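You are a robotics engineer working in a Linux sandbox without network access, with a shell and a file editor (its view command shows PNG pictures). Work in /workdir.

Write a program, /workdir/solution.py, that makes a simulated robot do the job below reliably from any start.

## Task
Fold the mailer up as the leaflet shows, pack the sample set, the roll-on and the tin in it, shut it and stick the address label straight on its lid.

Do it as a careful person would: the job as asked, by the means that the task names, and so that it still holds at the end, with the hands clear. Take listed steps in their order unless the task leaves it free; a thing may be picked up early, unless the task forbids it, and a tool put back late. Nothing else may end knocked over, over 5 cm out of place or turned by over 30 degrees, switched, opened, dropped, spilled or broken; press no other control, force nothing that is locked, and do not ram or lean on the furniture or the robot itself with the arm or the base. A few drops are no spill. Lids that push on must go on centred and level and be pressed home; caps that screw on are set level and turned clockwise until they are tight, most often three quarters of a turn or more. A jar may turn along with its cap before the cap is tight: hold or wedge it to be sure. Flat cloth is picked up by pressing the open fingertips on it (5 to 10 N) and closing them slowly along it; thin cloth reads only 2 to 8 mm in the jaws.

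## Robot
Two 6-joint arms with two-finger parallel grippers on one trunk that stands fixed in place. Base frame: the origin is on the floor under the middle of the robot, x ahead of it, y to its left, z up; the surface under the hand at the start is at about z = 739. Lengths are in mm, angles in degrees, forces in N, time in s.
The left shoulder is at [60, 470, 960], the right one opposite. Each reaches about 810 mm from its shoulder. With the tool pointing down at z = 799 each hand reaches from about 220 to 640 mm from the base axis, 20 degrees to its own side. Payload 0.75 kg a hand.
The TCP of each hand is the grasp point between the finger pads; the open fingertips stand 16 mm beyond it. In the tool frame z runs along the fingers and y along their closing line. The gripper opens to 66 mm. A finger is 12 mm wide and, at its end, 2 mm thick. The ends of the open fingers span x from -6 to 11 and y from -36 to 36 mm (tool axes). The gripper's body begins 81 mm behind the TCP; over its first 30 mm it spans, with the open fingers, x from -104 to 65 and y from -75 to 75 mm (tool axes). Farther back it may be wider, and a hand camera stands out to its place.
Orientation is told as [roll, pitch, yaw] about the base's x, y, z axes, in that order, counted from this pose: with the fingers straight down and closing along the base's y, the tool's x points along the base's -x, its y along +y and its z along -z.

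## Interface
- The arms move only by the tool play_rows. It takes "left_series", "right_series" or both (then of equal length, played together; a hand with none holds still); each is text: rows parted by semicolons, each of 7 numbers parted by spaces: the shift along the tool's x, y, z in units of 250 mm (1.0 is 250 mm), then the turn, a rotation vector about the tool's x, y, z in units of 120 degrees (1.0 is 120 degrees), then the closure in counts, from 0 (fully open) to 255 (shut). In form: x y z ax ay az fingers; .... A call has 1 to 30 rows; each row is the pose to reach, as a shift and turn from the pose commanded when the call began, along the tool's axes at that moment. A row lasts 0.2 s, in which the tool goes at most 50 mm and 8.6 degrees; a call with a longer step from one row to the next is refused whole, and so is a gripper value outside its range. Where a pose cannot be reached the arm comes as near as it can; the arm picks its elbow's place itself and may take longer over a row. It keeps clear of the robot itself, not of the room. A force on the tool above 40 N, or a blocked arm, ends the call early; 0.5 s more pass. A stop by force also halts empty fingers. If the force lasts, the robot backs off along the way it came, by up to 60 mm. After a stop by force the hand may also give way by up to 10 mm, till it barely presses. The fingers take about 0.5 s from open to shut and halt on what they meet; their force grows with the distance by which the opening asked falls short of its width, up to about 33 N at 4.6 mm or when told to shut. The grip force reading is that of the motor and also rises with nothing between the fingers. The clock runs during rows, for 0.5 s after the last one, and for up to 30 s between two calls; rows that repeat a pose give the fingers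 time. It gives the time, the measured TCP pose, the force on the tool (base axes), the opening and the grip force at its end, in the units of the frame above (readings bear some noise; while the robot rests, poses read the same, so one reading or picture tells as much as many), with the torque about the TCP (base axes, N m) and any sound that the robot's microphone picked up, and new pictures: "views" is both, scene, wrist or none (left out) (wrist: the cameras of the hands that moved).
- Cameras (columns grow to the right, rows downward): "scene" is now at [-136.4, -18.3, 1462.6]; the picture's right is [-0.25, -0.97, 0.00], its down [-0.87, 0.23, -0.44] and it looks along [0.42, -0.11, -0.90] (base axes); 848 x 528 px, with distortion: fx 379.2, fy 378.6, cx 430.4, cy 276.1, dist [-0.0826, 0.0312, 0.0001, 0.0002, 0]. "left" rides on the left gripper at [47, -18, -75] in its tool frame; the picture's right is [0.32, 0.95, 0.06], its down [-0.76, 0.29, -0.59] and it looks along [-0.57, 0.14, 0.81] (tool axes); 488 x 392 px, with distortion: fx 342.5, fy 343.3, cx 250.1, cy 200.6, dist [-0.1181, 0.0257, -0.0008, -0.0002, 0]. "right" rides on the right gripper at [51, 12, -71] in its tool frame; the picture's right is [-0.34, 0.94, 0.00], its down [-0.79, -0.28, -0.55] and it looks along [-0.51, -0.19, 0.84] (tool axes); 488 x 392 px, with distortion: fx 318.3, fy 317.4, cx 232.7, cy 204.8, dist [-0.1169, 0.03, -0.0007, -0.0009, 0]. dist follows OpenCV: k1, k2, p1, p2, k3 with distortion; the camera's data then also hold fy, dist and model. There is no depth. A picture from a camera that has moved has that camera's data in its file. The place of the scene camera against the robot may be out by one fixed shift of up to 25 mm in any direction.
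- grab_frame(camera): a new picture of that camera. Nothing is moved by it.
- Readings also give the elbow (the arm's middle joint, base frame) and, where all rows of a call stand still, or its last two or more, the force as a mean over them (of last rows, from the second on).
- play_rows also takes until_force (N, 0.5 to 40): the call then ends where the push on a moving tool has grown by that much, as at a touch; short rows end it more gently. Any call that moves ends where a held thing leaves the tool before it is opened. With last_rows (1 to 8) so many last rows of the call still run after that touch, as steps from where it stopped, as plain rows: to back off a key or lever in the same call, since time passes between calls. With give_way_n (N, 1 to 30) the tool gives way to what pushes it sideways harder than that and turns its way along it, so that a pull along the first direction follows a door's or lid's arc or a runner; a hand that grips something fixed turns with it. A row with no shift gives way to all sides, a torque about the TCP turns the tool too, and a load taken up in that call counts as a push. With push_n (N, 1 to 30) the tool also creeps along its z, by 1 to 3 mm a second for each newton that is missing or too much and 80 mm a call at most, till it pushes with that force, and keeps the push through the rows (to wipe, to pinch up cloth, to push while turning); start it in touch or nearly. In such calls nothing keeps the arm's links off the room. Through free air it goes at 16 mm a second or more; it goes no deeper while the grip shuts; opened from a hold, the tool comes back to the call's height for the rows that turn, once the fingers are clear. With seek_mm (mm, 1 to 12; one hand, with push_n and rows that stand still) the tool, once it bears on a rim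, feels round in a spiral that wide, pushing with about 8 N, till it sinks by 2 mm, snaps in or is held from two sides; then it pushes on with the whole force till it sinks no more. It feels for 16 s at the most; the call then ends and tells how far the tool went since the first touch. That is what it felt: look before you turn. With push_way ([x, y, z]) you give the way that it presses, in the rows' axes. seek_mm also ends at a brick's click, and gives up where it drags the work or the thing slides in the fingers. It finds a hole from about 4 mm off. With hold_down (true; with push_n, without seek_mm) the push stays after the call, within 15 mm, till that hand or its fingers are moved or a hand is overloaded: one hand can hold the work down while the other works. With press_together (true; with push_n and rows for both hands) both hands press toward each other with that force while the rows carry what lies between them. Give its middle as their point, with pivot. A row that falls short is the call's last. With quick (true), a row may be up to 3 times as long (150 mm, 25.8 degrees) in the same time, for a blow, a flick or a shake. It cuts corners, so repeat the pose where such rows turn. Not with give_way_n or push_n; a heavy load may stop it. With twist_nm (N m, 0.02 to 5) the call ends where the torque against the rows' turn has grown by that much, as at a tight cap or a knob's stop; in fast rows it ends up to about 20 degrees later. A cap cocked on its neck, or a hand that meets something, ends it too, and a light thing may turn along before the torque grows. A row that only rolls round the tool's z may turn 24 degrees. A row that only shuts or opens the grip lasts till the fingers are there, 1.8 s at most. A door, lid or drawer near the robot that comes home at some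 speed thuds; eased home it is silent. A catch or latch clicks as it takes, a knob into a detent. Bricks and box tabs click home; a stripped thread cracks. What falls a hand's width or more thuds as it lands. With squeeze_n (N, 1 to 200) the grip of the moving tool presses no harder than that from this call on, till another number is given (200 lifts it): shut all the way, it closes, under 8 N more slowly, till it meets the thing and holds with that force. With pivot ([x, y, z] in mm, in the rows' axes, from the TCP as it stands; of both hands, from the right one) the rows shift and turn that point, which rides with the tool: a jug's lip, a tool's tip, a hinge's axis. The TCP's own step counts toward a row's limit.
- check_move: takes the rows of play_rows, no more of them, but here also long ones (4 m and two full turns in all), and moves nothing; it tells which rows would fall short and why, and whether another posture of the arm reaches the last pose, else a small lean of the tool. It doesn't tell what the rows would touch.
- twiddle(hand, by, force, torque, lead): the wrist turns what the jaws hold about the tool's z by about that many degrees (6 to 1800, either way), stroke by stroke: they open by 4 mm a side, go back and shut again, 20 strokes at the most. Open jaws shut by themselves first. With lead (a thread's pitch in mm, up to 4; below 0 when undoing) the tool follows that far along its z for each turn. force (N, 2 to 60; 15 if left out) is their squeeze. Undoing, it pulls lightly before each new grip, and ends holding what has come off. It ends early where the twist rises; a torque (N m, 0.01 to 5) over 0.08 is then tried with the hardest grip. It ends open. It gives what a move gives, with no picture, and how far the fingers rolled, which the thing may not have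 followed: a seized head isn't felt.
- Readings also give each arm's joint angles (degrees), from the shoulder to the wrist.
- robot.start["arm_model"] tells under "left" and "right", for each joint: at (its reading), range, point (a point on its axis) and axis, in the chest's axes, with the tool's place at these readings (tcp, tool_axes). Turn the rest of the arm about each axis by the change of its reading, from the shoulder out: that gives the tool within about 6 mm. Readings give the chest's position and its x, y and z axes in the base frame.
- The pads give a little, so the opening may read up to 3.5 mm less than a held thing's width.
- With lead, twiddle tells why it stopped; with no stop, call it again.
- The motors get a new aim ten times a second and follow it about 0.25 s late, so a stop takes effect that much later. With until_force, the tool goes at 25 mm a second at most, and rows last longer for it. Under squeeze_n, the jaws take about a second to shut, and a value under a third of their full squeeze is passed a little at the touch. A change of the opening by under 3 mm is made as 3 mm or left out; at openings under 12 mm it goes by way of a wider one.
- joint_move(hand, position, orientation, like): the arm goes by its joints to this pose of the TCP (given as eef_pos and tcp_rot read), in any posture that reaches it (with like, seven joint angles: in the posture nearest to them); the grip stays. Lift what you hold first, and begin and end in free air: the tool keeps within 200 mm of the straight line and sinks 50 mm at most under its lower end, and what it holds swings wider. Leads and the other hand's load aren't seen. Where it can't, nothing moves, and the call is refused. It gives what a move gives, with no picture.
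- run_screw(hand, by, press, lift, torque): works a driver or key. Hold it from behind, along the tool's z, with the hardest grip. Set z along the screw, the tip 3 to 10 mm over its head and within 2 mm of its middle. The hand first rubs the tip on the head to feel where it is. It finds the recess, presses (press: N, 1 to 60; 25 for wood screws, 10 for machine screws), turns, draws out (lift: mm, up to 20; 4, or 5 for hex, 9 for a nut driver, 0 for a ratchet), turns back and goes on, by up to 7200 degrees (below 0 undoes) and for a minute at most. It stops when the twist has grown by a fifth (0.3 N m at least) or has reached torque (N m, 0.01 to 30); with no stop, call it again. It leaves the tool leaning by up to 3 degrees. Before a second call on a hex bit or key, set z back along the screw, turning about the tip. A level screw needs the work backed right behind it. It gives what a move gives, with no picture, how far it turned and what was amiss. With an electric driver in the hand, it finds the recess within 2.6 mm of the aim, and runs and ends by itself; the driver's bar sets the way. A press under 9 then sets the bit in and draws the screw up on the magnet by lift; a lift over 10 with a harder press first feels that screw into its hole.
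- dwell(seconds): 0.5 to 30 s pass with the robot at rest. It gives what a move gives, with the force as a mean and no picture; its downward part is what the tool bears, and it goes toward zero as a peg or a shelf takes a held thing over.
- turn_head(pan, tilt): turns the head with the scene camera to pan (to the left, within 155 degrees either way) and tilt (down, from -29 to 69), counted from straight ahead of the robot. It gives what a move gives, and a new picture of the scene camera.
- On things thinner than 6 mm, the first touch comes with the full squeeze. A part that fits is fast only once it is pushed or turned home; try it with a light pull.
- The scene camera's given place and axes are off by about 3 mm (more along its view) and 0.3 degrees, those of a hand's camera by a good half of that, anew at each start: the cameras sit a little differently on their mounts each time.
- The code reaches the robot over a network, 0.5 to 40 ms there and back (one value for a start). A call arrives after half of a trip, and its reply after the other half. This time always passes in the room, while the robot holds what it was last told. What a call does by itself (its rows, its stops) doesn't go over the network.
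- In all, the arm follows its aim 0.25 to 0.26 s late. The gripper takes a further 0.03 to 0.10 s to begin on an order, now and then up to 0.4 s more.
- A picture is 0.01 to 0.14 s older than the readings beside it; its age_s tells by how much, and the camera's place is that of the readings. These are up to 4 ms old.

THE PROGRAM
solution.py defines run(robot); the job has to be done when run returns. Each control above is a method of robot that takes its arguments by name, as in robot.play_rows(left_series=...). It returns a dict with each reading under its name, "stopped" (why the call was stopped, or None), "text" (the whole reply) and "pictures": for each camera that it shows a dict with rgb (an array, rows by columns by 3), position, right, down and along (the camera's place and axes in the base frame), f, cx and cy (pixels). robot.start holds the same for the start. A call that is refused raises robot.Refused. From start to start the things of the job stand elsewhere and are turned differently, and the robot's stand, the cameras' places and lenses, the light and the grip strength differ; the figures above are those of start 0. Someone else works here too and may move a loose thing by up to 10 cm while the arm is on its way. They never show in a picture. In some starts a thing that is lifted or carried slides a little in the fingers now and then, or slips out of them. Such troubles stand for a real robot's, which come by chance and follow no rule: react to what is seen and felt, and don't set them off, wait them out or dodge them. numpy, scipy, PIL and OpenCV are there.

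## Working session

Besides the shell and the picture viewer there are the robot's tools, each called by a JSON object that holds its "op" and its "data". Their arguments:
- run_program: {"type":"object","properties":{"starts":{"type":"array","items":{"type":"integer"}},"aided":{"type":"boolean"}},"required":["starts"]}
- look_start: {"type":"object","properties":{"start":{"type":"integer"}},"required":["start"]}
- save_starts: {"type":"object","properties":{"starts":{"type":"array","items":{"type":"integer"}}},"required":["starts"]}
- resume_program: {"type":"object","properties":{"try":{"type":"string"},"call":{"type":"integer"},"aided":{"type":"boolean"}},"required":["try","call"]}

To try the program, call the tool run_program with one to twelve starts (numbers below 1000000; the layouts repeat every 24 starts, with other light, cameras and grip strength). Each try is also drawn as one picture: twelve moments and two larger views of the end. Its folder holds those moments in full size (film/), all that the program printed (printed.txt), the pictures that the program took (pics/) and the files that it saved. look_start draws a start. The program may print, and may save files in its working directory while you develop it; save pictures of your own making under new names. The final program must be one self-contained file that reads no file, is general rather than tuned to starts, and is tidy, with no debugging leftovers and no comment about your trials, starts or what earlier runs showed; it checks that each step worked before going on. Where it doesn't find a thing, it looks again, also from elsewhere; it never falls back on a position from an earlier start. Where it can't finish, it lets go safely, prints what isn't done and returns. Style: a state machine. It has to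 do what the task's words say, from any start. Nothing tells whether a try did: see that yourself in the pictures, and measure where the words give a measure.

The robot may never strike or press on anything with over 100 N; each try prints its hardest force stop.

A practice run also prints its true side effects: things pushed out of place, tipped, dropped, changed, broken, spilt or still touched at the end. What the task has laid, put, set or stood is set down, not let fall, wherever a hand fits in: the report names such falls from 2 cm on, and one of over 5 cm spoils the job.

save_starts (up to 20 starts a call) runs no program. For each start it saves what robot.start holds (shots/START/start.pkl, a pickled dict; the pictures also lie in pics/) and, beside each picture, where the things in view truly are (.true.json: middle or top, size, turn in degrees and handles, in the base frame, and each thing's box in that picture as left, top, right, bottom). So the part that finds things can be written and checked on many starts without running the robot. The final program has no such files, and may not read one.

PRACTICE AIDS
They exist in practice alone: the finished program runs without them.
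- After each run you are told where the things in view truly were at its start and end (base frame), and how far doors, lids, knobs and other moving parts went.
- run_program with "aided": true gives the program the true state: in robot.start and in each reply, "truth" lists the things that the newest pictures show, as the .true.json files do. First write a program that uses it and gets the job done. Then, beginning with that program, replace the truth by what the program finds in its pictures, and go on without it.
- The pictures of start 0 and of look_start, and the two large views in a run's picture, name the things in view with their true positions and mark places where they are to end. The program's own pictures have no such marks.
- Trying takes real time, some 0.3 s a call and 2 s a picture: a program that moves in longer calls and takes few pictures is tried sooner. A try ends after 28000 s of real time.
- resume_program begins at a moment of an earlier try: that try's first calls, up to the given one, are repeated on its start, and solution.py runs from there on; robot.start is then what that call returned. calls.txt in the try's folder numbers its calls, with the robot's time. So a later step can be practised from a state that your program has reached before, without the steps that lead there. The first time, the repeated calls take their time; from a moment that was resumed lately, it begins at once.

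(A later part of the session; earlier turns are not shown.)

```bash
cd /workdir && cat dev/src/30_motion.py
```

```text
# ---------------------------------------------------------------- moving the arms

class Trouble(Exception):
    """A step did not work."""


class Refusal(Trouble):
    """The robot would not take a call."""


@dataclass
class Way:
    """A pose of the TCP, with the opening of the jaws and the force that the tool is to exert there."""

    pose: np.ndarray
    opening: float = 0.0
    push: np.ndarray = field(default_factory=lambda: np.zeros(3))

    def carried(self, T):
        return Way(T @ self.pose, self.opening, T[:3, :3] @ self.push)

    def shifted(self, shift):
        return Way(pose(shift) @ self.pose, self.opening)

    def raised(self, height):
        return self.shifted((0, 0, height))

    def withdrawn(self, distance):
        return self.shifted(-distance * self.pose[:3, 2])

    def opened(self, opening):
        return replace(self, opening=opening)

    def pushing(self, force):
        return replace(self, push=np.array(force, float))

    def toward(self, other, t):
        return Way(blend(self.pose, other.pose, t), self.opening + (other.opening - self.opening) * t,
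                   self.push + (other.push - self.push) * t)


def attitude(spin=0.0, lean=0.0, toward=0.0):
    """Tool axes: pointing down, spun about the upright, the wrist then leant toward a compass heading."""
    return turn((-sin(toward), cos(toward), 0), lean) @ turn("z", spin) @ TOOL_DOWN


def fingertip_at(point, axes, opening=0.0, finger=0):
    """The way that puts the end of one finger's pad (-1, +1), or the middle between them (0), on a point."""
    return Way(pose(point, axes) @ pose((0, -finger * opening / 2, -FINGERTIP)), opening)


class Arm:
    """One arm. Aims are true poses over the table; commands lead them by the sag and friction of the joints."""

    SAG = vec(0, 0.28, 0.1, 0, 0, 0)
    SAG_PER_LEVER = vec(0, 3.15, 2.45, 3.0, 1.6, 0)
    FRICTION = vec(0.32, 0.02, 0.36, 0.3, 0.2, 0.35)
    FRICTION_PER_LEVER = vec(0, 1.8, 0.75, 0, 0, 0)
    GIVE = vec(0.8, 0.2, 0.28, 0.7, 1.0, 5.0)

    def __init__(self, start, side):
        self.side = side
        self.joints = Kinematics(start, side)
        self.footing = np.eye(4)
        self.offsets = np.zeros(6)
        self.camera_fix = np.eye(4)
        self.read(start)
        self.command = self.reading
        self.aim = Way(self.reading, self.opening)

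    def read(self, reply):
        self.reading = read_pose(reply, self.side)
        self.q = self.joints.solve(self.reading, np.array(reply[self.side + "_joint angles"])[self.joints.used])[0]
        self.force = np.array(reply[self.side + "_force"])
        self.opening = reply[self.side + "_opening"]

    @property
    def pose(self):
        return self.footing @ self.joints.forward(self.q + self.offsets)[0]

    @property
    def lag(self):
        return self.pose[:3, 3] - self.aim.pose[:3, 3]

    def angles_for(self, T, near):
        q, miss = self.joints.solve(inverse(self.footing) @ T, near + self.offsets)
        return q - self.offsets, miss

    def lead(self, q, push):
        """How far the command has to lead each joint to stand at q, and how much more to move it."""
        tool, points, axes = self.joints.forward(q)
        speeds = np.cross(axes, tool[:3, 3] - points) / 1000
        wrist = np.cross(axes, points[4] - points)[:, 2] / 1000 * (np.arange(6) < 3)
        lever = (wrist + speeds[:, 2]) / 2
        return (self.SAG + self.SAG_PER_LEVER * lever + self.GIVE * (speeds @ push),
                self.FRICTION + self.FRICTION_PER_LEVER * np.abs(lever))

    def commands(self, ways):
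        q = self.q
        lead, friction = self.lead(q, self.aim.push)
        sense = np.clip((self.joints.solve(self.command, q)[0] - lead - q) / friction, -1, 1)
        before = self.angles_for(self.aim.pose, q)[0] + lead
        commands = []
        for way in ways:
            q, miss = self.angles_for(way.pose, q)
            if miss > 2:
                raise Trouble(f"the {self.side} arm does not reach {way.pose[:3, 3].round()}")
            lead, friction = self.lead(q, way.push)
            sense = np.clip(sense + (q + lead - before) / 0.12, -1, 1)
            before = q + lead
            low, high = self.joints.range.T
            commands.append(self.joints.forward(np.clip(before + friction * sense, low + 1, high - 1))[0])
        return commands

    def posture_for(self, ways):
        """The joint angles at the first of these ways from which all of them are followed with the most room."""
        best = (-np.inf, None)
        for wrist in ((0, 50, 0), (0, 50, 120), (0, 50, -120), (0, -40, 0), (0, -40, 120), (0, -40, -120)):
            q = first = self.angles_for(ways[0].pose, vec(45, 35, 85, *wrist))[0]
            room = 20.0
            for way in in_rows({self.side: ways}, {self.side: ways[0]}, 400, 20)[self.side]:
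                previous, (q, miss) = q, self.angles_for(way.pose, q)
                low, high = self.joints.range.T
                room = min(room, (q - low).min() - miss, (high - q).min() - miss, 80 - np.abs(q - previous).max())
            if room > 1:
                best = max(best, (room - np.abs(first - self.q).max() / 40, first), key=lambda entry: entry[0])
        if best[1] is None:
            raise Trouble(f"the {self.side} arm has no posture for {ways[-1].pose[:3, 3].round()}")
        return best[1]


def in_rows(paths, starts, speed, swing=6.5):
    """Cuts the paths of one or both hands, way by way in step, into rows of 0.2 s."""
    rows = {side: [] for side in paths}
    last = dict(starts)
    for i in range(max(map(len, paths.values()))):
        goal = {side: path[min(i, len(path) - 1)] for side, path in paths.items()}
        count = 1
        for side in paths:
            distance, angle = gap(last[side].pose, goal[side].pose)
            count = max(count, math.ceil(distance / (0.2 * speed) - 0.01), math.ceil(angle / swing - 0.01))
        for side in paths:
            rows[side] += [last[side].toward(goal[side], (k + 1) / count) for k in range(count)]
        last = goal
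    return rows


class Rig:
    """Both arms, and the calls that move them."""

    def __init__(self, robot):
        self.robot = robot
        self.arms = {side: Arm(robot.start, side) for side in SIDES}
        self.reply = robot.start

    def call(self, control, **arguments):
        try:
            self.reply = getattr(self.robot, control)(**arguments)
        except self.robot.Refused as refusal:
            raise Refusal(f"{control} was refused: {refusal}") from None
        for side, arm in self.arms.items():
            if side + "_eef_pos" in self.reply:
                arm.read(self.reply)
        return self.reply

    def wait(self, seconds):
        self.call("dwell", seconds=seconds)

    def move(self, side, *ways, speed=160, **options):
        self.move_both({side: ways}, speed, **options)

    def move_both(self, paths, speed=160, **options):
        aims = in_rows(paths, {side: self.arms[side].aim for side in paths}, speed)
        rows = {side: [Way(T, way.opening) for T, way in zip(self.arms[side].commands(ways), ways)] for side, ways in aims.items()}
        while all(rows.values()):
            rows = in_rows(rows, {side: Way(self.arms[side].command, self.arms[side].aim.opening) for side in paths}, 240, 8.4)
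            done = self.play({side: ways[:30] for side, ways in rows.items()}, options)
            rows = {side: ways[done:] for side, ways in rows.items()}
        for side, ways in aims.items():
            self.arms[side].aim = ways[-1]

    def play(self, rows, options):
        """Plays rows of commands and tells how many were played; card sliding out of the jaws only interrupts them."""
        series = {}
        for side, ways in rows.items():
            lines = []
            for way in ways:
                step = inverse(self.arms[side].command) @ way.pose
                numbers = np.r_[step[:3, 3] / 250, rotvec(step[:3, :3]) / 120]
                closure = round(255 * (1 - np.clip(way.opening / FULL_OPENING, 0, 1)))
                lines.append(" ".join(f"{number:.6f}" for number in numbers) + f" {closure}")
            series[side + "_series"] = ";".join(lines)
        reply = self.call("play_rows", **series, **options)
        stopped = reply["stopped"] or next((key for key in reply if "out of reach" in key), None)
        row = re.search(r"stopped in row (\d+)", stopped or "")
        done = min(int(row[1]), len(lines)) if row else len(lines)
        for side, ways in rows.items():
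            arm = self.arms[side]
            arm.command = arm.reading if stopped else ways[-1].pose
            arm.aim = Way(arm.pose, ways[done - 1].opening)
        if stopped and "left the tool" not in stopped:
            raise Trouble(f"the move was stopped: {stopped}")
        return done

    def swing(self, side, ways):
        """Goes through free air to the first of these ways, in a posture that suits all of them."""
        arm = self.arms[side]
        start, goal = arm.q, arm.posture_for(ways)
        try:
            self.move_joints(side, goal)
        except Refusal:
            for share in (0.3, 0.7, 1.0):
                self.move_joints(side, start + share * (goal - start))
        arm.aim = Way(ways[0].pose, arm.aim.opening)

    def move_joints(self, side, q):
        arm = self.arms[side]
        q = np.clip(q + arm.lead(q, np.zeros(3))[0], *(arm.joints.range + (1, -1)).T)
        command = arm.joints.forward(q)[0]
        like = np.zeros(7)
        like[arm.joints.used] = q
        orientation = Rotation.from_matrix(command[:3, :3] @ TOOL_DOWN).as_euler("xyz", degrees=True)
        reply = self.call("joint_move", hand=side, position=command[:3, 3].tolist(), orientation=orientation.tolist(),
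                          like=like.tolist())
        arm.command = arm.reading if reply["stopped"] else command
        arm.aim = Way(arm.pose, arm.aim.opening)
        if reply["stopped"]:
            raise Trouble(f"the move was stopped: {reply['stopped']}")
```

```bash
cd /workdir && cat dev/src/60_hands.py
```

```text
# ---------------------------------------------------------------- handwork on the mailer

CREASE_STIFFNESS = 0.024


def spring_force(name, fold, rest, radius):
    """About how hard a panel pushes back, at this distance from its crease."""
    return CREASE_STIFFNESS * PANELS[name].width * np.clip(fold - rest, 0, 8 + 0.4 * fold) / radius


def on_face(mailer, name, point, axes, gap=0.0):
    """The shut fingertips against the outer face of a panel, at a point of the blank. The axes are in the mailer's frame."""
    frame, axes = mailer.frame(name), mailer.place[:3, :3] @ axes
    bulge = np.abs(frame[:3, 2] @ axes) @ (6, 2, 0)
    return fingertip_at(apply(frame, (*point, -bulge - gap)), axes)


def astride(way, frame, gap):
    """Keeps the leading fingertip of this way where it is, and opens the jaws till the other is behind a panel."""
    axes, tip = way.pose[:3, :3], apply(way.pose, (0, 0, FINGERTIP))
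    slope = axes[:, 1] @ frame[:3, 2]
    opening = np.clip((apply(inverse(frame), tip)[2] + gap) / abs(slope), 0, FULL_OPENING)
    return fingertip_at(tip, axes, opening, np.sign(slope)).pushing(way.push)


def pinching(mailer, name, point, spin, opening=0.0, skew=0.0):
    """The fingers on both faces of a panel, pointing at its crease, with their ends on a point of the blank."""
    axes = turn("z", skew) @ attitude(spin, 90, heading(PANELS[name].outward))
    return fingertip_at((*point, CARD / 2), axes, opening).carried(mailer.frame(name))


class Handwork:
    """The motions that fold the mailer. Ways are drawn up in the mailer's frame."""

    def __init__(self, rig, eyes):
        self.rig = rig
        self.arms = rig.arms
        self.eyes = eyes

    @property
    def mailer(self):
        return self.eyes.mailer

    def tip(self, point, axes, opening=0.0, finger=0):
        return fingertip_at(point, axes, opening, finger).carried(self.mailer.place)

    def station(self, side, way):
        """The same attitude at the hand's waiting place, where it has room to turn."""
        return Way(pose((360, self.mailer.place[1, 3] + SIDES[side] * 260, 230), way.pose[:3, :3]), way.opening)

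    def prepare(self, side, *ways):
        self.rig.swing(side, [self.station(side, ways[0]), *ways])

    def leave(self, side, *ways):
        last = ways[-1] if ways else self.arms[side].aim
        self.rig.move(side, *ways, self.station(side, last))

    def hold_down(self, side, point, axes, force=18, opening=0.0):
        way = self.tip((*point, CARD), axes, opening)
        self.prepare(side, way.raised(100), way)
        self.touch_down({side: way}, force)

    def touch_down(self, ways, force):
        """Sets the fingertips down and presses from where they have come to rest."""
        self.rig.move_both({side: [way.raised(110), way.raised(12), way.raised(4), way.raised(1.5), way.raised(1.5).pushing((0, 0, -5))]
                            for side, way in ways.items()})
        self.rig.move_both({side: [Way(self.arms[side].pose, way.opening).pushing((0, 0, -force))] for side, way in ways.items()})

    def let_up(self, side):
        way = self.arms[side].aim
        self.leave(side, way.raised(5), way.raised(110))

    def flap_finger(self, name, along, spin, rake=0.0):
        """Gives the ways of the outer open finger at a flap's free edge: by fold, distance beyond the edge and lean."""
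        panel = PANELS[name]
        finger = int(np.sign(attitude(spin)[:, 1] @ panel.outward))

        def way(fold, beyond, lean, opening=FULL_OPENING):
            point = apply(panel.swing(fold), (*panel.point(along, panel.length + beyond), 0))
            return self.tip(point, attitude(spin, lean, heading(panel.outward)) @ turn("y", -rake), opening, finger)

        return way

    def crank(self, fingers, far=44, force=10, lean=12):
        """Lifts flat flaps off the table by friction on their free edges, and lets them spring back."""
        def inward(finger, fold):
            return unit(finger(fold, 0, lean).pose[:3, 3] - finger(fold, 1, lean).pose[:3, 3])

        def each(path, speed):
            self.rig.move_both({side: path(finger, self.arms[side]) for side, finger in fingers.items()}, speed)

        def down(finger, arm):
            way = finger(0, 7, lean)
            return [way.raised(110), way.raised(10), way.raised(3), way.raised(1).pushing((0, 0, -4))]

        def up_to_edge(finger, arm):
            table = 1 + arm.lag[2]
            against = finger(0, -4, lean).raised(table)
            return [finger(0, 7, lean).raised(table), against, against, against.pushing(3 * inward(finger, 0))]

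        def arc(finger, arm):
            shift = arm.pose[:3, 3] - finger(0, 0, lean).pose[:3, 3]
            return [finger(fold, 0, lean).shifted(shift).pushing(force * inward(finger, fold)) for fold in (0, 0, *steps(0, far, 9))]

        each(down, 160)
        each(up_to_edge, 15)
        each(arc, 100)
        self.eyes.observe()
        each(lambda finger, arm: [finger(far, 12, lean), finger(25, 14, lean)], 100)

    def slide_blank(self, goal):
        """Slides the blank over the table with a fingertip of each hand."""
        start = self.mailer.place
        holds = {side: self.tip((20, s * 135, CARD), attitude(0, 0, s * 100)) for side, s in SIDES.items()}
        for side, way in holds.items():
            self.prepare(side, way)
        self.touch_down(holds, 6)
        stages = [blend(start, goal, t) @ inverse(start) for t in np.linspace(0, 1, 7)]
        paths = {}
        for side, arm in self.arms.items():
            ways = [arm.aim.carried(T) for T in stages]
            paths[side] = [b.pushing(b.push + 2.5 * unit(b.pose[:3, 3] - a.pose[:3, 3])) for a, b in zip(ways, ways[1:])]
        self.rig.move_both(paths, speed=50)
        self.rig.move_both({side: [way.carried(stages[-1]).raised(height) for height in (5, 100)] for side, way in holds.items()})
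        self.rig.move_both({side: [self.station(side, arm.aim)] for side, arm in self.arms.items()})

    def lift_back_wall(self):
        self.hold_down("right", (0, -20), attitude(-90), 20)
        self.eyes.observe()
        finger = self.flap_finger("left back ear", 102, 0, 8)
        under = [finger(*values) for values in ((8, 14, 40), (5, 6, 40), (5, -7, 40), (17, -14, 40), (32, -22, 40), (48, -28, 40))]
        lift = [self.ear_grip(back, 51 - back / 3, -18, 0) for back in steps(0, 72, 6)]
        lower = [self.ear_grip(back, 30, -18) for back in steps(66, 36, 10)]
        self.prepare("left", under[0], *lift)
        self.rig.move("left", under[0].raised(90), under[0])
        self.rig.move("left", *under, lift[0].opened(8), lift[0], speed=50)
        self.rig.move("left", *lift, speed=80)
        self.rig.wait(7)
        self.rig.move("left", *lower, lower[-1].opened(20), speed=80)
        self.leave("left", self.arms["left"].aim.withdrawn(50))
        self.let_up("right")

    def fold_front_wall(self, far=152):
        name = "front wall"
        self.hold_down("left", (-5, 162), attitude(90, 18, 90), 20, FULL_OPENING)
        rest = self.eyes.observe().folds[name]
        finger = self.flap_finger(name, 25, 90, 20)

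        def over(fold):
            beyond, lean = (np.interp(fold, (rest - 6, rest + 25, rest + 60, 160), values) for values in ((-1, -6, -12, -12), (13, 15, 20, 35)))
            force = spring_force(name, fold, 0, 71 + beyond) * self.mailer.folded({name: max(fold, 60)}).frame(name)[:3, 2]
            return finger(fold, beyond, lean, np.interp(fold, (60, 110), (66, 30))).pushing(force)

        ways = [finger(rest - 8, 8, 13), *map(over, steps(rest - 8, far, 6))]
        self.prepare("right", *ways)
        self.rig.move("right", ways[0].raised(110), ways[0])
        self.rig.move("right", *ways, speed=80)
        self.rig.wait(7)
        self.eyes.observe()
        back = [finger(fold, -12, 25, 30) for fold in steps(far, 75, 10)]
        self.leave("right", *back, back[-1].raised(60))
        self.let_up("left")

    def roll_ways(self, name, point, far, axes):
        """One finger folds a flap over while the other comes to back the panel that it hangs on."""
        panel, rest = PANELS[name], self.mailer.folds[name]

        def way(fold, gap=0.0):
            mailer = self.mailer.folded({name: fold})
            force = spring_force(name, fold, rest, point(fold)[1]) * mailer.frame(name)[:3, 2] * (gap == 0)
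            backing = mailer.frame(panel.parent)
            force -= min(0, force @ backing[:3, 2]) * backing[:3, 2]
            leading = on_face(mailer, name, panel.point(*point(fold)), axes(fold), gap).pushing(force)
            return astride(leading, backing, np.interp(fold, (30, 80, 110, 135), (0, 9, 9, 0)) + gap)

        return way, [way(fold) for fold in steps(rest, far, 7)]

    def fold_ear(self, side, end, far=154):
        s, e = SIDES[side], {"front": -1, "back": 1}[end]
        name = f"{side} {end} ear"
        rest = self.mailer.folds[name]
        spins, leans, towards = {"front": ((-75, -75), (50, 57), (114, 93)), "back": ((-66, -84), (54, 63), (62, 84))}[end]

        def axes(fold):
            spin, lean, toward = (np.interp(fold, (0, 90), values) for values in (spins, leans, towards))
            return attitude(s * spin, lean, s * toward)

        def point(fold):
            return e * np.interp(fold, (0, 70), (104 if e > 0 else 87, 104)), np.interp(fold, (70, 120), (40, 32))

        way, over = self.roll_ways(name, point, far, axes)
        start = way(rest, 10)
        self.prepare(side, start.withdrawn(60), *over)
        self.rig.move(side, start.withdrawn(60), start)
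        self.rig.move(side, *over, speed=80)
        self.rig.wait(8)
        self.leave(side, way(120, 4), way(100, 4), way(90, 10), way(90, 10).withdrawn(70))

    def let_go(self, side):
        way = self.arms[side].aim.raised(0)
        self.leave(side, way, way.opened(40), way.opened(40).raised(60))

    def ear_grip(self, back, ear, skew, rest=None):
        """The left hand's hold on the back ear, by which it turns the back wall."""
        mailer = self.mailer.folded({"back wall": back, "left back ear": ear})
        force = 0 if rest is None else spring_force("back wall", back, rest, 90)
        return pinching(mailer, "left back ear", (106, 122), 0, 0, skew).pushing(force * mailer.frame("back wall")[:3, 2])

    def hold_back_wall(self, upright=92):
        """Raises the back wall with a finger behind it, and shuts the jaws on it."""
        self.hold_down("right", (-22, -55), attitude(-90), 20)
        rest = self.eyes.observe().folds["back wall"]

        def behind(fold, depth=12.0, gap=0.0):
            frame = self.mailer.folded({"back wall": fold}).frame("back wall")
            axes = turn("x", np.interp(fold, (28, 70), (25, 0))) @ turn("z", np.interp(fold, (28, 90), (-11, -23))) @ attitude(0, 90, 90)
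            way = fingertip_at((116, 95 - depth, -gap), axes, np.interp(fold, (45, 85), (50, 14)), 1).carried(frame)
            return way.pushing(spring_force("back wall", fold, rest, 57) * frame[:3, 2])

        start = behind(rest, 12, 6)
        lift = [behind(fold, np.interp(fold, (rest, upright), (12, 18))) for fold in steps(rest, upright, 6)]
        shut = Way(lift[-1].pose @ pose((0, (lift[-1].opening - CARD) / 2, 0)), 0, lift[-1].push)
        self.prepare("left", start, *lift)
        self.rig.move("left", start.withdrawn(90), start)
        self.rig.move("left", *lift, shut, shut, speed=80)
        self.rig.move("left", Way(self.arms["left"].pose).pushing((0, 0, -6)))
        self.let_up("right")

    def start_front_wall(self):
        self.hold_down("left", (50, 40), attitude(0), 26)
        self.eyes.observe()
        finger = self.flap_finger("front wall", 27, -82, -6)
        self.prepare("right", finger(0, 7, 12))
        self.crank({"right": finger}, 55)
        self.leave("right", self.arms["right"].aim.raised(80))
        self.let_up("left")

    def raise_side(self, side):
        path = [self.side_finger(side, -1, *key, FULL_OPENING) for key in
                ((255, 3, 25), (240, 3, 25), (232, 25, 30), (212, 52, 35), (180, 80, 35), (140, 98, 35), (105, 100, 35))]
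        self.prepare(side, *path)
        self.rig.move(side, path[0].raised(100), path[0].raised(8))
        self.rig.move(side, *path, speed=90)
        self.rig.move(side, path[-2], path[-3], path[-3].withdrawn(15), path[-3].withdrawn(30).raised(50))

    def roll_side(self, side, press=18, steep=69):
        def riding(lean, force):
            depth = np.interp(lean, (0, steep), (20, 9))
            way = self.side_finger(side, 1, 90.5 - depth * sin(lean), 74 - depth * cos(lean), lean, (9.3 + depth * sin(lean)) / cos(lean))
            return way.pushing(self.mailer.place[:3, :3] @ (0, -SIDES[side] * 0.12 * force * sin(lean), -force))

        up = [self.side_finger(side, 1, *key) for key in
              ((222, 34, 42, 0), (180, 36, 42, 0), (163, 62, 50, 15), (135, 83, 60, 35), (100, 92, 68, 55), (83, 90, steep, 58))]
        over = [riding(steep, 0), *[riding(lean, np.interp(lean, (0, 50), (8, press))) for lean in steps(steep, 0, 9)]]
        self.rig.move(side, up[0].raised(110), up[0])
        self.rig.move(side, *up, *over, over[-1].opened(0), speed=70)
        self.rig.wait(1)
        self.eyes.observe()

    def side_finger(self, side, finger, v, z, lean, opening):
        """A fingertip (the inner one +1, the outer one -1) at a side wall, the jaws closing across the wall."""
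        s = SIDES[side]
        rake = np.interp(v, (90, 200), (-12, 6))
        return self.tip((-35, s * v, z), attitude(180, lean, s * 90) @ turn("y", rake), opening, s * finger)

    def start_side_walls(self):
        fingers = {side: self.flap_finger(side + " inner wall", 0, 0) for side in SIDES}
        for side, finger in fingers.items():
            self.prepare(side, finger(0, 7, 12))
        self.crank(fingers, 64, 8)
        self.rig.move_both({side: [arm.aim.raised(80), self.station(side, arm.aim)] for side, arm in self.arms.items()})

    def start_back_ear(self):
        self.hold_down("right", (48, -20), attitude(-90), 26)
        self.eyes.observe()
        finger = self.flap_finger("left back ear", 76, 0)
        self.prepare("left", finger(0, 7, 12))
        self.crank({"left": finger}, 50)
        self.leave("left", self.arms["left"].aim.raised(80))
        self.let_up("right")

    def twist_ear(self, side, far=156):
        """Takes a front ear from above and turns it in."""
        s, name = SIDES[side], side + " front ear"
        wall, rest = self.mailer.folds["front wall"], self.mailer.folds[name]

        def grip(fold, opening=0.0):
            mailer = self.mailer.folded({"front wall": np.interp(fold, (rest, rest + 30), (wall, min(wall, 88))), name: fold})
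            return pinching(mailer, name, (-107, s * 133), 0, opening, s * 104)

        twist = [grip(fold) for fold in steps(rest, far, 6.5)]
        back = [grip(fold) for fold in steps(far, 90, 6.5)]
        self.prepare(side, grip(rest, 30), *twist)
        self.rig.move(side, grip(rest, 30).withdrawn(70), grip(rest, 30), grip(rest), *twist)
        self.rig.wait(8)
        self.leave(side, *back, grip(90, 26), grip(90, 26).withdrawn(70))

    def drag(self, side, goal):
        """Slides the mailer to another place with the hand that grips it."""
        arm = self.arms[side]
        held = arm.aim
        there = held.carried(goal @ inverse(self.mailer.place))
        self.rig.move(side, held.raised(0), there.raised(0), speed=60)
        self.rig.move(side, Way(arm.pose, held.opening, there.push))
```

```bash
cd /workdir && cat dev/harness.py dev/exp.py dev/loader.py dev/ed.py dev/build.py dev/S.py
```

```text
# tracing and truth stand-ins (development only)
from S import *
import sys, pickle
def short(n): return ''.join(w[0] for w in n.split()) if ' ' in n else n
def show(M):
    P=M.place; return '(%.0f %.0f %.0f y%.1f t%.0f) '%(*P[:3,3],heading(P[:3,0]),np.degrees(np.arccos(min(1,P[2,2]))))+' '.join('%s:%.0f'%(short(n),a) for n,a in M.folds.items() if abs(a)>1.5)
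def iv(v): return ','.join('%.0f'%x for x in np.round(v)+0.)
class TRig(Rig):
    def __init__(s,robot):
        s.n=0; s.truth={}; s.tz=None; s.last={}; s.quiet=False; s.local=type(robot).__name__=='Fake'; super().__init__(robot); s.note(robot.start)
    def note(s,r):
        for t in r.get('truth',[]): s.truth[t['name']]=t
        if s.tz is None and 'mailer' in s.truth: s.tz=s.truth['mailer']['centre'][2]-1.5
    def real(s):
        if s.local: return s.robot.mailer()
        m=s.truth['mailer']; M=Mailer(pose(vec(*m['centre'])-(0,0,s.tz+1.5),turn('z',m['yaw']+90)@turn('x',m['tilt'])))
        for n,t in s.truth.items():
            if 'now' in t and n[7:] in PANELS: M.folds[n[7:]]=t['now']
        return M
    keep=None
    def call(s,c,**a):
        if not s.local:
            with open('states.pkl','ab') as g: pickle.dump(dict(n=s.n,arms=s.arms,truth=s.truth,tz=s.tz,keep=s.keep() if s.keep else None),g)
        r=super().call(c,**a); s.n+=1; s.note(r)
        if s.quiet or c=='grab_frame': return r
        f=sys._getframe(1)
        while '30_motion' in f.f_code.co_filename or 'harness' in f.f_code.co_filename: f=f.f_back
        o='%d %.0fs %s:%d'%(s.n,r.get('time_s',0),f.f_code.co_name,f.f_lineno); M=s.real() if s.local or 'mailer' in s.truth else None
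        for h,arm in s.arms.items():
            if h+'_series' in a: s.pend.append(h)
        if M is not None:
            now={'place':show(M).split(')')[0]+')',**{short(n):'%s:%.0f'%(short(n),round(v)+0.) for n,v in M.folds.items()}}
            o+=' '+' '.join(v for k,v in now.items() if s.last.get(k,k+':0')!=v); s.last=now
        if s.local: o+=' | '+' '.join('%s=%.0f'%kv for kv in s.robot.touch.items() if kv[1]>.05 and not abs(kv[1]-s.was.get(kv[0],0))<.35*kv[1]); s.was=dict(s.robot.touch); o=o+' '+r['text']; s.robot.touch={}
        else:
            ex={k:r[k] for k in r if not k.startswith(('left_','right_','chest','head','time','text','truth','pictures','stops','stopped')) and 'allow a turn' not in k}
            if ex: o+=' '+str(ex)
        if r.get('stopped'): o+=' (left tool)' if 'left the tool' in r['stopped'] else ' STOPPED '+r['stopped'][:90]
        if c=='joint_move': o+=' q '+iv(s.arms[a['hand']].q)
        print('\n'+o,end=''); return r
    pend=[]; was={}
    split=0; after=None
    def move_both(s,paths,*a,**k):
        n=max(map(len,paths.values()))
        if s.split and n>s.split+1:
            for i in range(0,n,s.split):
                s.move_both({h:p[i:i+s.split] or p[-1:] for h,p in paths.items()},*a,**k)
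                if s.after: s.after(list(paths)[0])
            return
        try: super().move_both(paths,*a,**k)
        finally:
            if not s.quiet:
                for h in paths: arm=s.arms[h]; print(' [%s lag %s F %s o%.0f]'%(h[0].upper(),iv(arm.lag),iv(arm.force),arm.opening),end='')
class TrueEyes:
    def __init__(s,rig): s.rig=rig; s.k=0; s.observe()
    def observe(s,*a,**k):
        if not s.rig.local: s.snap('scene')
        M=s.rig.real(); M.place=pose((*M.place[:2,3],0),turn('z',heading(M.place[:3,0]))); s.mailer=M; return M
    def snap(s,cam):
        if s.rig.local: return
        d=s.rig.call('grab_frame',camera=cam)['pictures'][cam]; n='k_%03d_%s'%(s.rig.n,cam)
        pickle.dump(dict(pic=d,cam=cam,truth=dict(s.rig.truth),arms={h:dict(pose=a.pose,reading=a.reading,q=a.q,opening=a.opening) for h,a in s.rig.arms.items()}),open(n+'.pkl','wb')); cv2.imwrite(n+'.png',d['rgb'][...,::-1])
def start0(rig):
    CAL={'left':(vec(-0.18,0.24,-0.24,0.61,0.76,0.56),vec(-1.88,0.2,-2.5,0.37,-0.06,0.04)),'right':(vec(-0.07,-0.62,0.73,-1.3,1.73,-1.97),vec(-3.71,-6.01,1.76,0.14,-0.09,-0.05))}
    B0=pose([309,-64,739.3],turn('z',-14))
    for h,c in CAL.items(): a=rig.arms[h]; a.offsets=c[0]; a.footing=pose((0,0,-739.3))@B0@inverse(B0@pose(c[1][:3],from_rotvec(c[1][3:]))); a.aim=Way(a.pose,a.opening)
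def local(**k):
    import sim
    f=sim.Fake(**k); rig=TRig(f)
    for a in rig.arms.values(): a.footing=pose((0,0,-sim.TZ)); a.aim=Way(a.pose,66)
    return f,rig,Handwork(rig,TrueEyes(rig))
def qrange(f):
    for h in SIDES: q=np.array(f.qlog[h]); print('\n',h,q.min(0).round(),q.max(0).round(),'min|j5|',abs(q[:,4]).min().round(),end='')
def qs(arm,ways,seed=(0,50,0),every=1):
    import copy
    a=copy.copy(arm); a.joints=copy.copy(arm.joints); a.joints.range=arm.joints.range.copy(); a.joints.range[[3,5]]=(-999,999); q=vec(45,35,85,*seed); o=[]
    for i,w in enumerate(ways):
        q,m=a.angles_for(w.pose,q)
        if i%every==0 or i==len(ways)-1: o.append(iv(q)+('!%.0f'%m if m>1 else ''))
    print(arm.side,'  '.join(o))

def resume(robot,run,n):
    with open(f'/workdir/runs/{run}/states.pkl','rb') as g:
        while True:
            d=pickle.load(g)
            if d['n']==n: break
    rig=TRig.__new__(TRig); rig.__dict__.update(robot=robot,arms=d['arms'],reply=robot.start,n=n,truth=d['truth'],tz=d['tz'],last={},quiet=False,local=False,kept=d['keep']); rig.note(robot.start)
    return rig
def looker(rig,H,names,cams=('right',)):
    def S(h=0):
        seen=set()
        for c in cams: H.eyes.snap(c); seen|={t['name'] for t in rig.reply['truth']}
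        print(' ->',' '.join('%s%.0f'%('' if 'mailer '+n in seen else '?',rig.truth['mailer '+n]['now']) for n in names),end='')
    return S
rig=resume(robot,'036_start0',194); H=Handwork(rig,TrueEyes(rig)); O=H.eyes.observe
S=looker(rig,H,['right outer wall','right wall top','right inner wall','front wall'])
a=rig.arms['right']; l=rig.arms['left']
rig.move('right',Way(a.pose),Way(a.pose),squeeze_n=12); S()
for i in range(2): rig.move('right',Way(a.pose).pushing((0,0,-30)),speed=40); S()
rig.move('right',Way(a.pose).pushing((0,0,-8)),squeeze_n=200); rig.wait(1); S(); print(apply(inverse(H.mailer.place)@a.pose,(0,0,16)))
rig.move('right',Way(a.pose).pushing((0,0,-8)),squeeze_n=12); S()
rig.move('right',Way(a.pose).pushing((0,0,-30)),speed=40); S()
rig.move('right',Way(a.pose).pushing((0,0,-8)),squeeze_n=8); S()
w=l.aim.raised(0); H.leave('left',w.opened(30),w.opened(40).withdrawn(90)); O(); S()
w=H.tip((-80,80,58),attitude(90,25,120))
H.prepare('left',w); rig.move('left',w.raised(80),w,w.shifted((14,0,0))); S(); rig.move('left',w.shifted((14,0,0)).pushing((4,0,0))); S(); H.leave('left',w,w.raised(80)); O(); S()
w=H.tip((20,-98,80),attitude(-140,68,93))
H.prepare('left',w)
rig.move('left',w.withdrawn(200).raised(40),w.withdrawn(60).raised(15),w.raised(5)); S()
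for F in (0,4,8,12,18): rig.move('left',w.pushing((0,0,-F))); S()
O()
import sys, traceback, shutil
sys.path.insert(0,'/workdir/dev')
def run(robot):
    env={'robot':robot}
    out=open('out.txt','w',buffering=1); old=sys.stdout; sys.stdout=out
    src=open('/workdir/dev/exp.py').read(); open('exp.py','w').write(src)
    import build; open('built.py','w').write(build.text())
    try: exec(compile('from harness import *\n'+src,'exp','exec'),env)
    except Exception: traceback.print_exc(file=out)
    try: env["rig"].call("grab_frame",camera="scene")
    except Exception: pass
    sys.stdout=old; out.close()
# helper: replace a def (function or method) in a source file by name, or append to the last class
import re,textwrap
def put(path,src):
    path='/workdir/dev/src/'+path; s=open(path).read()
    for m in re.finditer(r'(?ms)^( *)def (\w+)\(.*?(?=^\1def |\Z)',src):
        ind,name,new=m.group(1),m.group(2),m.group(0).rstrip()+'\n'
        o=re.search(r'(?m)^%sdef %s\(.*\n(?:(?:%s .*)?\n)*'%(ind,name,ind),s)
        if o: old=o.group(0); s=s[:o.start()]+new+old[len(old.rstrip())+1:]+s[o.end():]
        else: s=s.rstrip()+('\n\n' if ind else '\n\n\n')+new
    open(path,'w').write(s)
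def drop(path,*names):
    path='/workdir/dev/src/'+path; s=open(path).read()
    for n in names:
        s,k=re.subn(r'(?m)^( *)def %s\(.*\n(?:(?:\1 .*)?\n)*'%n,'',s); assert k==1,n
    open(path,'w').write(s)
def sub(path,*pairs):
    path='/workdir/dev/src/'+path; s=open(path).read()
    for a,b in zip(pairs[::2],pairs[1::2]): assert a in s,a; s=s.replace(a,b)
    open(path,'w').write(s)
import glob,sys
def text(): return '\n\n'.join(open(f).read().rstrip('\n')+'\n' for f in sorted(glob.glob('/workdir/dev/src/[0-9]*.py')))
def load(env,d='/workdir/dev/src'):
    for f in sorted(glob.glob(d+'/[0-9]*.py')): exec(compile(open(f).read(),f,'exec'),env)
if __name__=='__main__': open('/workdir/solution.py','w').write(text())
import build
build.load(globals())
np.set_printoptions(suppress=True,precision=1,linewidth=200)
```

```bash
cd /workdir && cat dev/sim.py dev/l1.py dev/pre1.py
```

```text
# my own rough physics stand-in, for designing motions (development only)
from S import *
import mujoco, pickle, copy
from scipy.spatial import ConvexHull
ST=pickle.load(open('/workdir/shots/0/start.pkl','rb')); TZ=739.0
def boxv(x0,x1,y0,y1,z0,z1): return [(x,y,z) for x in (x0,x1) for y in (y0,y1) for z in (z0,z1)]
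FING=[(x,y,16) for x in (-6,6) for y in (0,2)]+[(-14,0,-12),(13,0,-12)]+[(-29,y,-50) for y in (5,21)]+[(24,y,-48) for y in (5,25)]+[(x,y,-75) for x in (-20,15) for y in (6,25)]
def hand(s): return {'rail':boxv(-22,17,-75,75,-97,-73),'rail2':boxv(-36,0,-50,50,-97,-85),'motor':boxv(-40,10,-22,22,-135,-97),'d405':boxv(-117,-40,-23,23,-135,-95),'cam':boxv(38,68,-s*13-15,-s*13+15,-95,-70),'wrist':boxv(-30,30,-30,30,-220,-135)}
def S_(v): return ' '.join('%.6f'%x for x in np.ravel(v))
def quat(R): return S_(Rotation.from_matrix(R).as_quat()[[3,0,1,2]])
def short(n): return ''.join(w[0] for w in n.split()) if ' ' in n else n
class Fake:
    class Refused(Exception): pass
    def __init__(s,place=(315,-80,0),folds={},spring=1.0,kc=2.4e-5,mu=.5,mut=.5,muf=0.8,items=(),feeder=(440,-350,0),neg=-1,err=0,seed=0,hard=.1,top=1.3):
        s.hard=hard; s.Y=17*spring
        s.kin={h:Kinematics(ST,h) for h in SIDES}; s.arm={h:Arm(ST,h) for h in SIDES}; s.spring=spring; s.G={}; meshes=[]; acts=[]; rng=np.random.default_rng(seed)
        def geom(name,v,col,extra=''):
            v=np.array(v,float); s.G[name]=(v,col); meshes.append(f'<mesh name="{name}" vertex="{S_(v/1000)}"/>')
            return f'<geom name="{name}" type="mesh" mesh="{name}" {extra}/>'
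        w=f'<geom name="table" type="plane" size="2 2 .1" friction="{mut}" contype="1" conaffinity="0"/>'
        w+=geom('deck',boxv(-100,183,-400,400,20,94),(70,70,70),'contype="1" conaffinity="0"')+geom('leaflet',[(645+z*.4+d,y,z) for z in (0,250) for y in (-300,150) for d in (0,5)],(200,220,230),'contype="1" conaffinity="0"')
        w+=geom('feeder',apply(pose((*feeder[:2],0),turn('z',feeder[2])),boxv(-58,58,-55,55,0,73)),(50,50,50),'contype="1" conaffinity="0"')
        for h,k in s.kin.items():
            bit=2 if h=='left' else 4; ct=f'contype="{bit}" conaffinity="{15-bit}" mass="0.01" friction="{muf} .005" condim="4"'; b=''
            e=rng.normal(0,err,3)*(1,1,.6)
            for j in range(6):
                kp=57.3/Arm.GIVE[j]
                b+=f'<body name="{h}{j}" gravcomp="1" pos="{S_((vec(0,0,-TZ)+e)/1000*(j==0))}"><inertial pos="{S_(k.points[j]/1000)}" mass=".05" diaginertia="1e-4 1e-4 1e-4"/><joint name="{h}{j}" pos="{S_(k.points[j]/1000)}" axis="{S_(k.axes[j])}" ref="{k.at[j]}" damping="{kp*.07}" armature="{kp*.001}" frictionloss="1" solimpfriction=".999 .9999 .001"/>'
                acts.append(f'<position name="{h}{j}" joint="{h}{j}" kp="{kp}"/>')
                if j==2:
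                    d=unit(k.points[4]-k.points[2]); n=np.cross(d,k.axes[2]); b+=geom(h[0].upper()+'.fore',[p+a*22*k.axes[2]+c*22*n for p in (k.points[2],k.points[4]) for a in (1,-1) for c in (1,-1)],(90,90,90),ct)
            b+=f'<body name="{h}tool" gravcomp="1" pos="{S_(k.tool[:3,3]/1000)}" quat="{quat(k.tool[:3,:3])}">'
            for n,v in hand(SIDES[h]).items(): b+=geom(h[0].upper()+'.'+n,v,(130,100,80) if h=='left' else (80,120,90),ct)
            for f in (1,-1):
                b+=f'<body gravcomp="1"><joint name="{h}f{f}" type="slide" axis="0 {f} 0" damping="300" armature="1" range="0 .033" solreflimit=".003 1"/>'+geom(h[0].upper()+'.f'+'+-'[f<0],np.array(FING)*(1,f,1),(170,130,100) if h=='left' else (100,160,110),ct)+'</body>'
                acts.append(f'<position name="{h}f{f}" joint="{h}f{f}" kp="14300" forcerange="-33 33"/>')
            w+=b+'</body>'*7
        def body(n):
            p=PANELS[n]; o=p.outline.copy()
            if 'inner' in n: o[:,1]=np.clip(o[:,1],-244.8,244.8)
            if p.parent:
                d=(o-p.hinge[:2])@p.outward[:2]; o+=np.outer(np.maximum(0,1.5-d),p.outward[:2])
            for c,pc in PANELS.items():
                if pc.parent==n: d=(o-pc.hinge[:2])@pc.outward[:2]; o-=np.outer(np.maximum(0,d+(1.5 if 'wall top' in n else 0)),pc.outward[:2])
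            a=cv2.contourArea(p.outline.astype(np.float32)); t=np.cross(p.outward,(0,0,1)); L=np.ptp(p.outline@t[:2])*(top if 'wall top' in n else 1)
            j=f'<joint name="{n}" pos="{S_(p.hinge/1000)}" axis="{S_(t)}" stiffness="{kc*L*57.3}" damping="{kc*L*57.3*.04}" armature="2e-5" range="{neg} 178" solreflimit=".01 1"/>' if p.parent else '<freejoint name="floor"/>'
            return f'<body name="{n}">'+j+geom(short(n),[(x,y,z) for x,y in o for z in (0,3)],(170,150,240),f'contype="8" conaffinity="15" mass="{a*4.5e-7}" friction="{mu}"')+''.join(body(c) for c,pc in PANELS.items() if pc.parent==n)+'</body>'
        w+=body('floor')
        for n,(x,y,a),(l,b,hh) in items:
            v=boxv(-l/2,l/2,-b/2,b/2,0,hh) if l!=b else [(l/2*cos(t),l/2*sin(t),z) for t in range(0,360,15) for z in (0,hh)]
            w+=f'<body name="{n}" pos="{x/1000} {y/1000} .0031" euler="0 0 {a}"><freejoint/>'+geom(n,v,(90,200,200),'contype="8" conaffinity="15" mass=".04" friction=".5"')+'</body>'
        eq=''.join(f'<joint joint1="{h}f1" joint2="{h}f-1" solref=".004 1"/>' for h in SIDES)+''.join(f'<joint name="{h}{n}" joint1="{h} {n}" polycoef="1.5708 0 0 0 0" active="false" solref=".004 1" solimp=".99 .999 .001"/>' for h in SIDES for n in ('outer wall','wall top','inner wall'))
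        s.m=m=mujoco.MjModel.from_xml_string(f'<mujoco><option timestep=".001" integrator="implicitfast" cone="elliptic" impratio="10" noslip_iterations="2"/><default><geom solref=".003 1" solimp=".98 .995 .001"/></default><asset>{"".join(meshes)}</asset><worldbody>{w}</worldbody><equality>{eq}</equality><actuator>{"".join(acts)}</actuator></mujoco>')
        s.d=d=mujoco.MjData(m); s.N=[n for n in PANELS if n!='floor']; s.ja=np.array([m.joint(n).qposadr[0] for n in s.N])
        d.joint('floor').qpos=[place[0]/1000,place[1]/1000,0,cos(place[2]/2),0,0,sin(place[2]/2)]
        s.rest=np.array([folds.get(n,0.) for n in s.N],float); d.qpos[s.ja]=np.radians(s.rest)
        s.qa={h:np.array([m.joint(f'{h}{j}').qposadr[0] for j in range(6)]) for h in SIDES}; s.qc={}; s.op={h:66. for h in SIDES}; s.cmd={}
        for h in SIDES: s.qc[h]=vec(40,5,95,0,80,40); d.qpos[s.qa[h]]=np.radians(s.qc[h]); d.joint(h+'f1').qpos=d.joint(h+'f-1').qpos=.033; s.cmd[h]=s.kin[h].forward(s.qc[h])[0]
        s.touch={}; s.film=[]; s.sound=''; s.qlog={h:[] for h in SIDES}; s.run({},.5); s.start={**{k:ST[k] for k in ('arm_model','chest position','chest axes')},**s.reply()}
    def run(s,goal,T):
        m,d=s.m,s.d; n=max(1,round(T/.02)); q0=dict(s.qc); lead={}
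        for h in SIDES:
            lead[h],fr=s.arm[h].lead(goal.get(h,s.qc[h]),np.zeros(3)); m.dof_frictionloss[s.qa[h]]=fr/Arm.GIVE*.9; s.qlog[h].append(s.qc[h])
        for i in range(n):
            for k,h in enumerate(SIDES):
                if h in goal: s.qc[h]=q0[h]+(goal[h]-q0[h])*(i+1)/n
                d.ctrl[k*8:k*8+6]=np.radians(s.qc[h]-lead[h]); d.ctrl[k*8+6:k*8+8]=s.op[h]/2000 if s.op[h]>0 else -.003
            A=np.degrees(d.qpos[s.ja]); e=A-s.rest; sg=np.sign(e); back=np.maximum(s.rest*sg,0)
            s.rest+=sg*np.maximum(0,abs(e)-s.spring*(15+.6*back))*.2; e=A-s.rest
            s.rest+=sg*np.maximum(0,abs(e)-s.spring*(17+.47*back))*.02/4; e=A-s.rest
            m.qpos_spring[s.ja]=np.radians(A-np.clip(e,-s.Y,s.Y)*(1-s.hard)-e*s.hard)
            M=Mailer(np.eye(4),dict(zip(s.N,A)))
            for h,sg in SIDES.items():
                if M.folds[h+' inner wall']>60 and not d.eq_active[m.equality(h+'wall top').id] and np.linalg.norm(apply(M.frame(h+' inner wall'),(0,sg*246,1.5))-(0,sg*91.5,2.5))<2.5:
                    for n_ in ('outer wall','wall top','inner wall'): d.eq_active[m.equality(h+n_).id]=1
                    s.sound='click'
            mujoco.mj_step(m,d,20); f=np.zeros(6); now={}
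            for ci in range(d.ncon):
                c=d.contact[ci]; a,b=sorted((m.geom(c.geom1).name,m.geom(c.geom2).name))
                if '.' in a or {a,b}&{'deck','leaflet','feeder'}: mujoco.mj_contactForce(m,d,ci,f); now[a+':'+b]=now.get(a+':'+b,0)+f[0]
            for k,v in now.items(): s.touch[k]=max(s.touch.get(k,0),v)
            if i%10==9: s.film.append((d.time,d.qpos.copy()))
    def force(s,h):
        F=np.zeros(3); f=np.zeros(6)
        for ci in range(s.d.ncon):
            c=s.d.contact[ci]
            for g,sg in ((c.geom1,-1),(c.geom2,1)):
                if s.m.geom(g).name.startswith(h[0].upper()+'.'): mujoco.mj_contactForce(s.m,s.d,ci,f); F+=sg*f[:3]@c.frame.reshape(3,3)
        return F
    def mailer(s):
        q=s.d.joint('floor').qpos; return Mailer(pose(q[:3]*1000,Rotation.from_quat(q[[4,5,6,3]]).as_matrix()),{'floor':0,**dict(zip(s.N,np.degrees(s.d.qpos[s.ja])))})
    def reply(s,stopped=None):
        r={'time_s':round(s.d.time,1),'stopped':stopped,'text':s.sound}; s.sound=''
        for h in SIDES:
            q=np.degrees(s.d.qpos[s.qa[h]]); T=s.kin[h].forward(q)[0]
            r.update({h+'_eef_pos':T[:3,3],h+'_tcp_rot':Rotation.from_matrix(T[:3,:3]@TOOL_DOWN).as_euler('xyz',degrees=True),h+'_joint angles':np.insert(q,2,0),h+'_force':s.force(h),h+'_opening':float(s.d.joint(h+'f1').qpos[0]+s.d.joint(h+'f-1').qpos[0])*1000})
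        return r
    def play_rows(s,squeeze_n=None,**kw):
        rows={h:np.array([r.split() for r in kw[h+'_series'].split(';')],float) for h in SIDES if h+'_series' in kw}; c0=dict(s.cmd)
        for h in rows:
            if squeeze_n: k=8*(h=='right')+6; s.m.actuator_forcerange[k:k+2,0]=-min(33,squeeze_n)
        for i in range(len(next(iter(rows.values())))):
            g={}; T=.2
            for h,r in rows.items():
                c=c0[h]@pose(r[i,:3]*250,from_rotvec(r[i,3:6]*120)); dd,da=gap(c,s.cmd[h]); assert dd<50.1 and da<8.61,(dd,da); s.cmd[h]=c
                g[h]=s.kin[h].solve(c,s.qc[h])[0]; op=66*(1-r[i,6]/255); T=max(T,abs(g[h]-s.qc[h]).max()/90,abs(op-s.op[h])/110*(dd<.1)); s.op[h]=op
            s.run(g,T)
            if any(np.linalg.norm(s.force(h))>48 for h in rows):
                for h in rows: s.qc[h]=np.degrees(s.d.qpos[s.qa[h]]); s.cmd[h]=s.kin[h].forward(s.qc[h])[0]
                return s.reply('force')
        s.run({},.5); return s.reply()
    def joint_move(s,hand,position,orientation,like):
        c=pose(position,Rotation.from_euler('xyz',orientation,degrees=True).as_matrix()@TOOL_DOWN); q=s.kin[hand].solve(c,np.delete(like,2))[0]; s.cmd[hand]=c
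        s.run({hand:q},max(.4,abs(q-s.qc[hand]).max()/60)); s.run({},.5); return s.reply()
    def dwell(s,seconds): s.run({},seconds); return s.reply()
    def turn_head(s,**k): return s.reply()
    def draw(s,qpos,az=180,el=35,size=(400,300),scale=.7,centre=None):
        d=mujoco.MjData(s.m); d.qpos[:]=qpos; mujoco.mj_kinematics(s.m,d); W,H=size
        c=d.body('floor').xpos*1000+(0,0,70) if centre is None else d.body('floor').xpos*1000+centre; f=-vec(cos(az)*cos(el),sin(az)*cos(el),sin(el)); r=vec(-sin(az),cos(az),0); V=np.array([r,np.cross(f,r),f])
        im=np.full((H,W,3),235,np.uint8); zb=np.full((H,W),1e9); ids=np.zeros((H,W),np.int32); yy,xx=np.mgrid[:H,:W]
        for gi,(n,(v,col)) in enumerate(s.G.items()):
            if n in('deck','leaflet') and el<60 and abs(f[0])>.5 and (f[0]>0)==(n=='deck'): continue
            b=d.body(s.m.geom(n).bodyid[0]); p=((v@b.xmat.reshape(3,3).T+b.xpos*1000)-c)@V.T*scale+(W/2,H/2,0); hull=ConvexHull(p)
            for t,e in zip(hull.simplices,hull.equations):
                if e[2]>-.02: continue
                x0,y0=np.maximum(np.floor(p[t,:2].min(0)).astype(int),0); x1,y1=np.minimum(np.ceil(p[t,:2].max(0)).astype(int)+1,(W,H))
                if x1<=x0 or y1<=y0: continue
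                M=np.zeros((y1-y0,x1-x0),np.uint8); cv2.fillConvexPoly(M,((p[t,:2]-(x0,y0))*16).astype(np.int32),1,shift=4); sl=np.s_[y0:y1,x0:x1]
                z=np.clip(-(e[0]*xx[sl]+e[1]*yy[sl]+e[3])/e[2],p[t,2].min(),p[t,2].max()); k=(M>0)&(z<zb[sl]); zb[sl][k]=z[k]; im[sl][k]=np.array(col)*(.65+.35*abs(e[:3]@unit((.4,.6,.7)))); ids[sl][k]=gi+1
        im[(ids!=np.roll(ids,1,0))|(ids!=np.roll(ids,1,1))]//=2
        return im
    def sheet(s,times,views=((180,35),),cols=4,**kw):
        ims=[]
        for t in times:
            tt,q=min(s.film,key=lambda f:abs(f[0]-t))
            for az,el in views: im=s.draw(q,az,el,**kw); cv2.putText(im,'%.1f'%tt,(3,14),0,.5,(0,0,0)); im[0]=im[:,0]=0; ims.append(im)
        while len(ims)%cols: ims.append(ims[0]*0)
        cv2.imwrite('/workdir/pics/m.png',np.vstack([np.hstack(ims[i:i+cols]) for i in range(0,len(ims),cols)]))
def show(M):
    P=M.place; return '(%.0f %.0f %.0f y%.1f t%.0f) '%(*P[:3,3],heading(P[:3,0]),np.degrees(np.arccos(min(1,P[2,2]))))+' '.join('%s:%.0f'%(short(n),a) for n,a in M.folds.items() if abs(a)>1.5)
# usage: l1.py "kwargs" "code" [sheet args]
from harness import *
def F(**k):
    return {n:k[short(n)] for n in PANELS if short(n) in k}
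W=dict(fw=95,bw=95); E=dict(W,fw=90.5,bw=90.5,lfe=82,lbe=82,rfe=82,rbe=82)
L=dict(E,lfe=90,lbe=90,low=90,lwt=90,liw=90); B=dict(L,rfe=90,rbe=90,row=90,rwt=90,riw=90)
kw=dict(place=(400,20,0)); kw.update(eval('dict(%s)'%sys.argv[1])); split=kw.pop('split',0); quiet=kw.pop('quiet',0)
f,rig,H=local(**kw); rig.split=split; rig.quiet=quiet; O=H.eyes.observe
def setf(**k):
    for n,a in F(**k).items(): i=f.N.index(n); f.rest[i]=a; f.d.qpos[f.ja[i]]=np.radians(a)
    O()
try: exec(sys.argv[2])
except Trouble as e: print('\nTROUBLE',e)
print('\nEND %.0fs'%f.d.time,show(f.mailer()),end=''); qrange(f); print()
if quiet: print(' '.join('%s=%.0f'%kv for kv in f.touch.items()))
if len(sys.argv)>3: T=lambda a,b,n=8:np.linspace(a,b,n); eval('f.sheet(%s)'%sys.argv[3])
rig.quiet=1; H.hold_back_wall(); O(); H.drag('left',pose((400,95,0))); setf(rfe=80,rbe=80); H.raise_side('right'); f.touch={}
```

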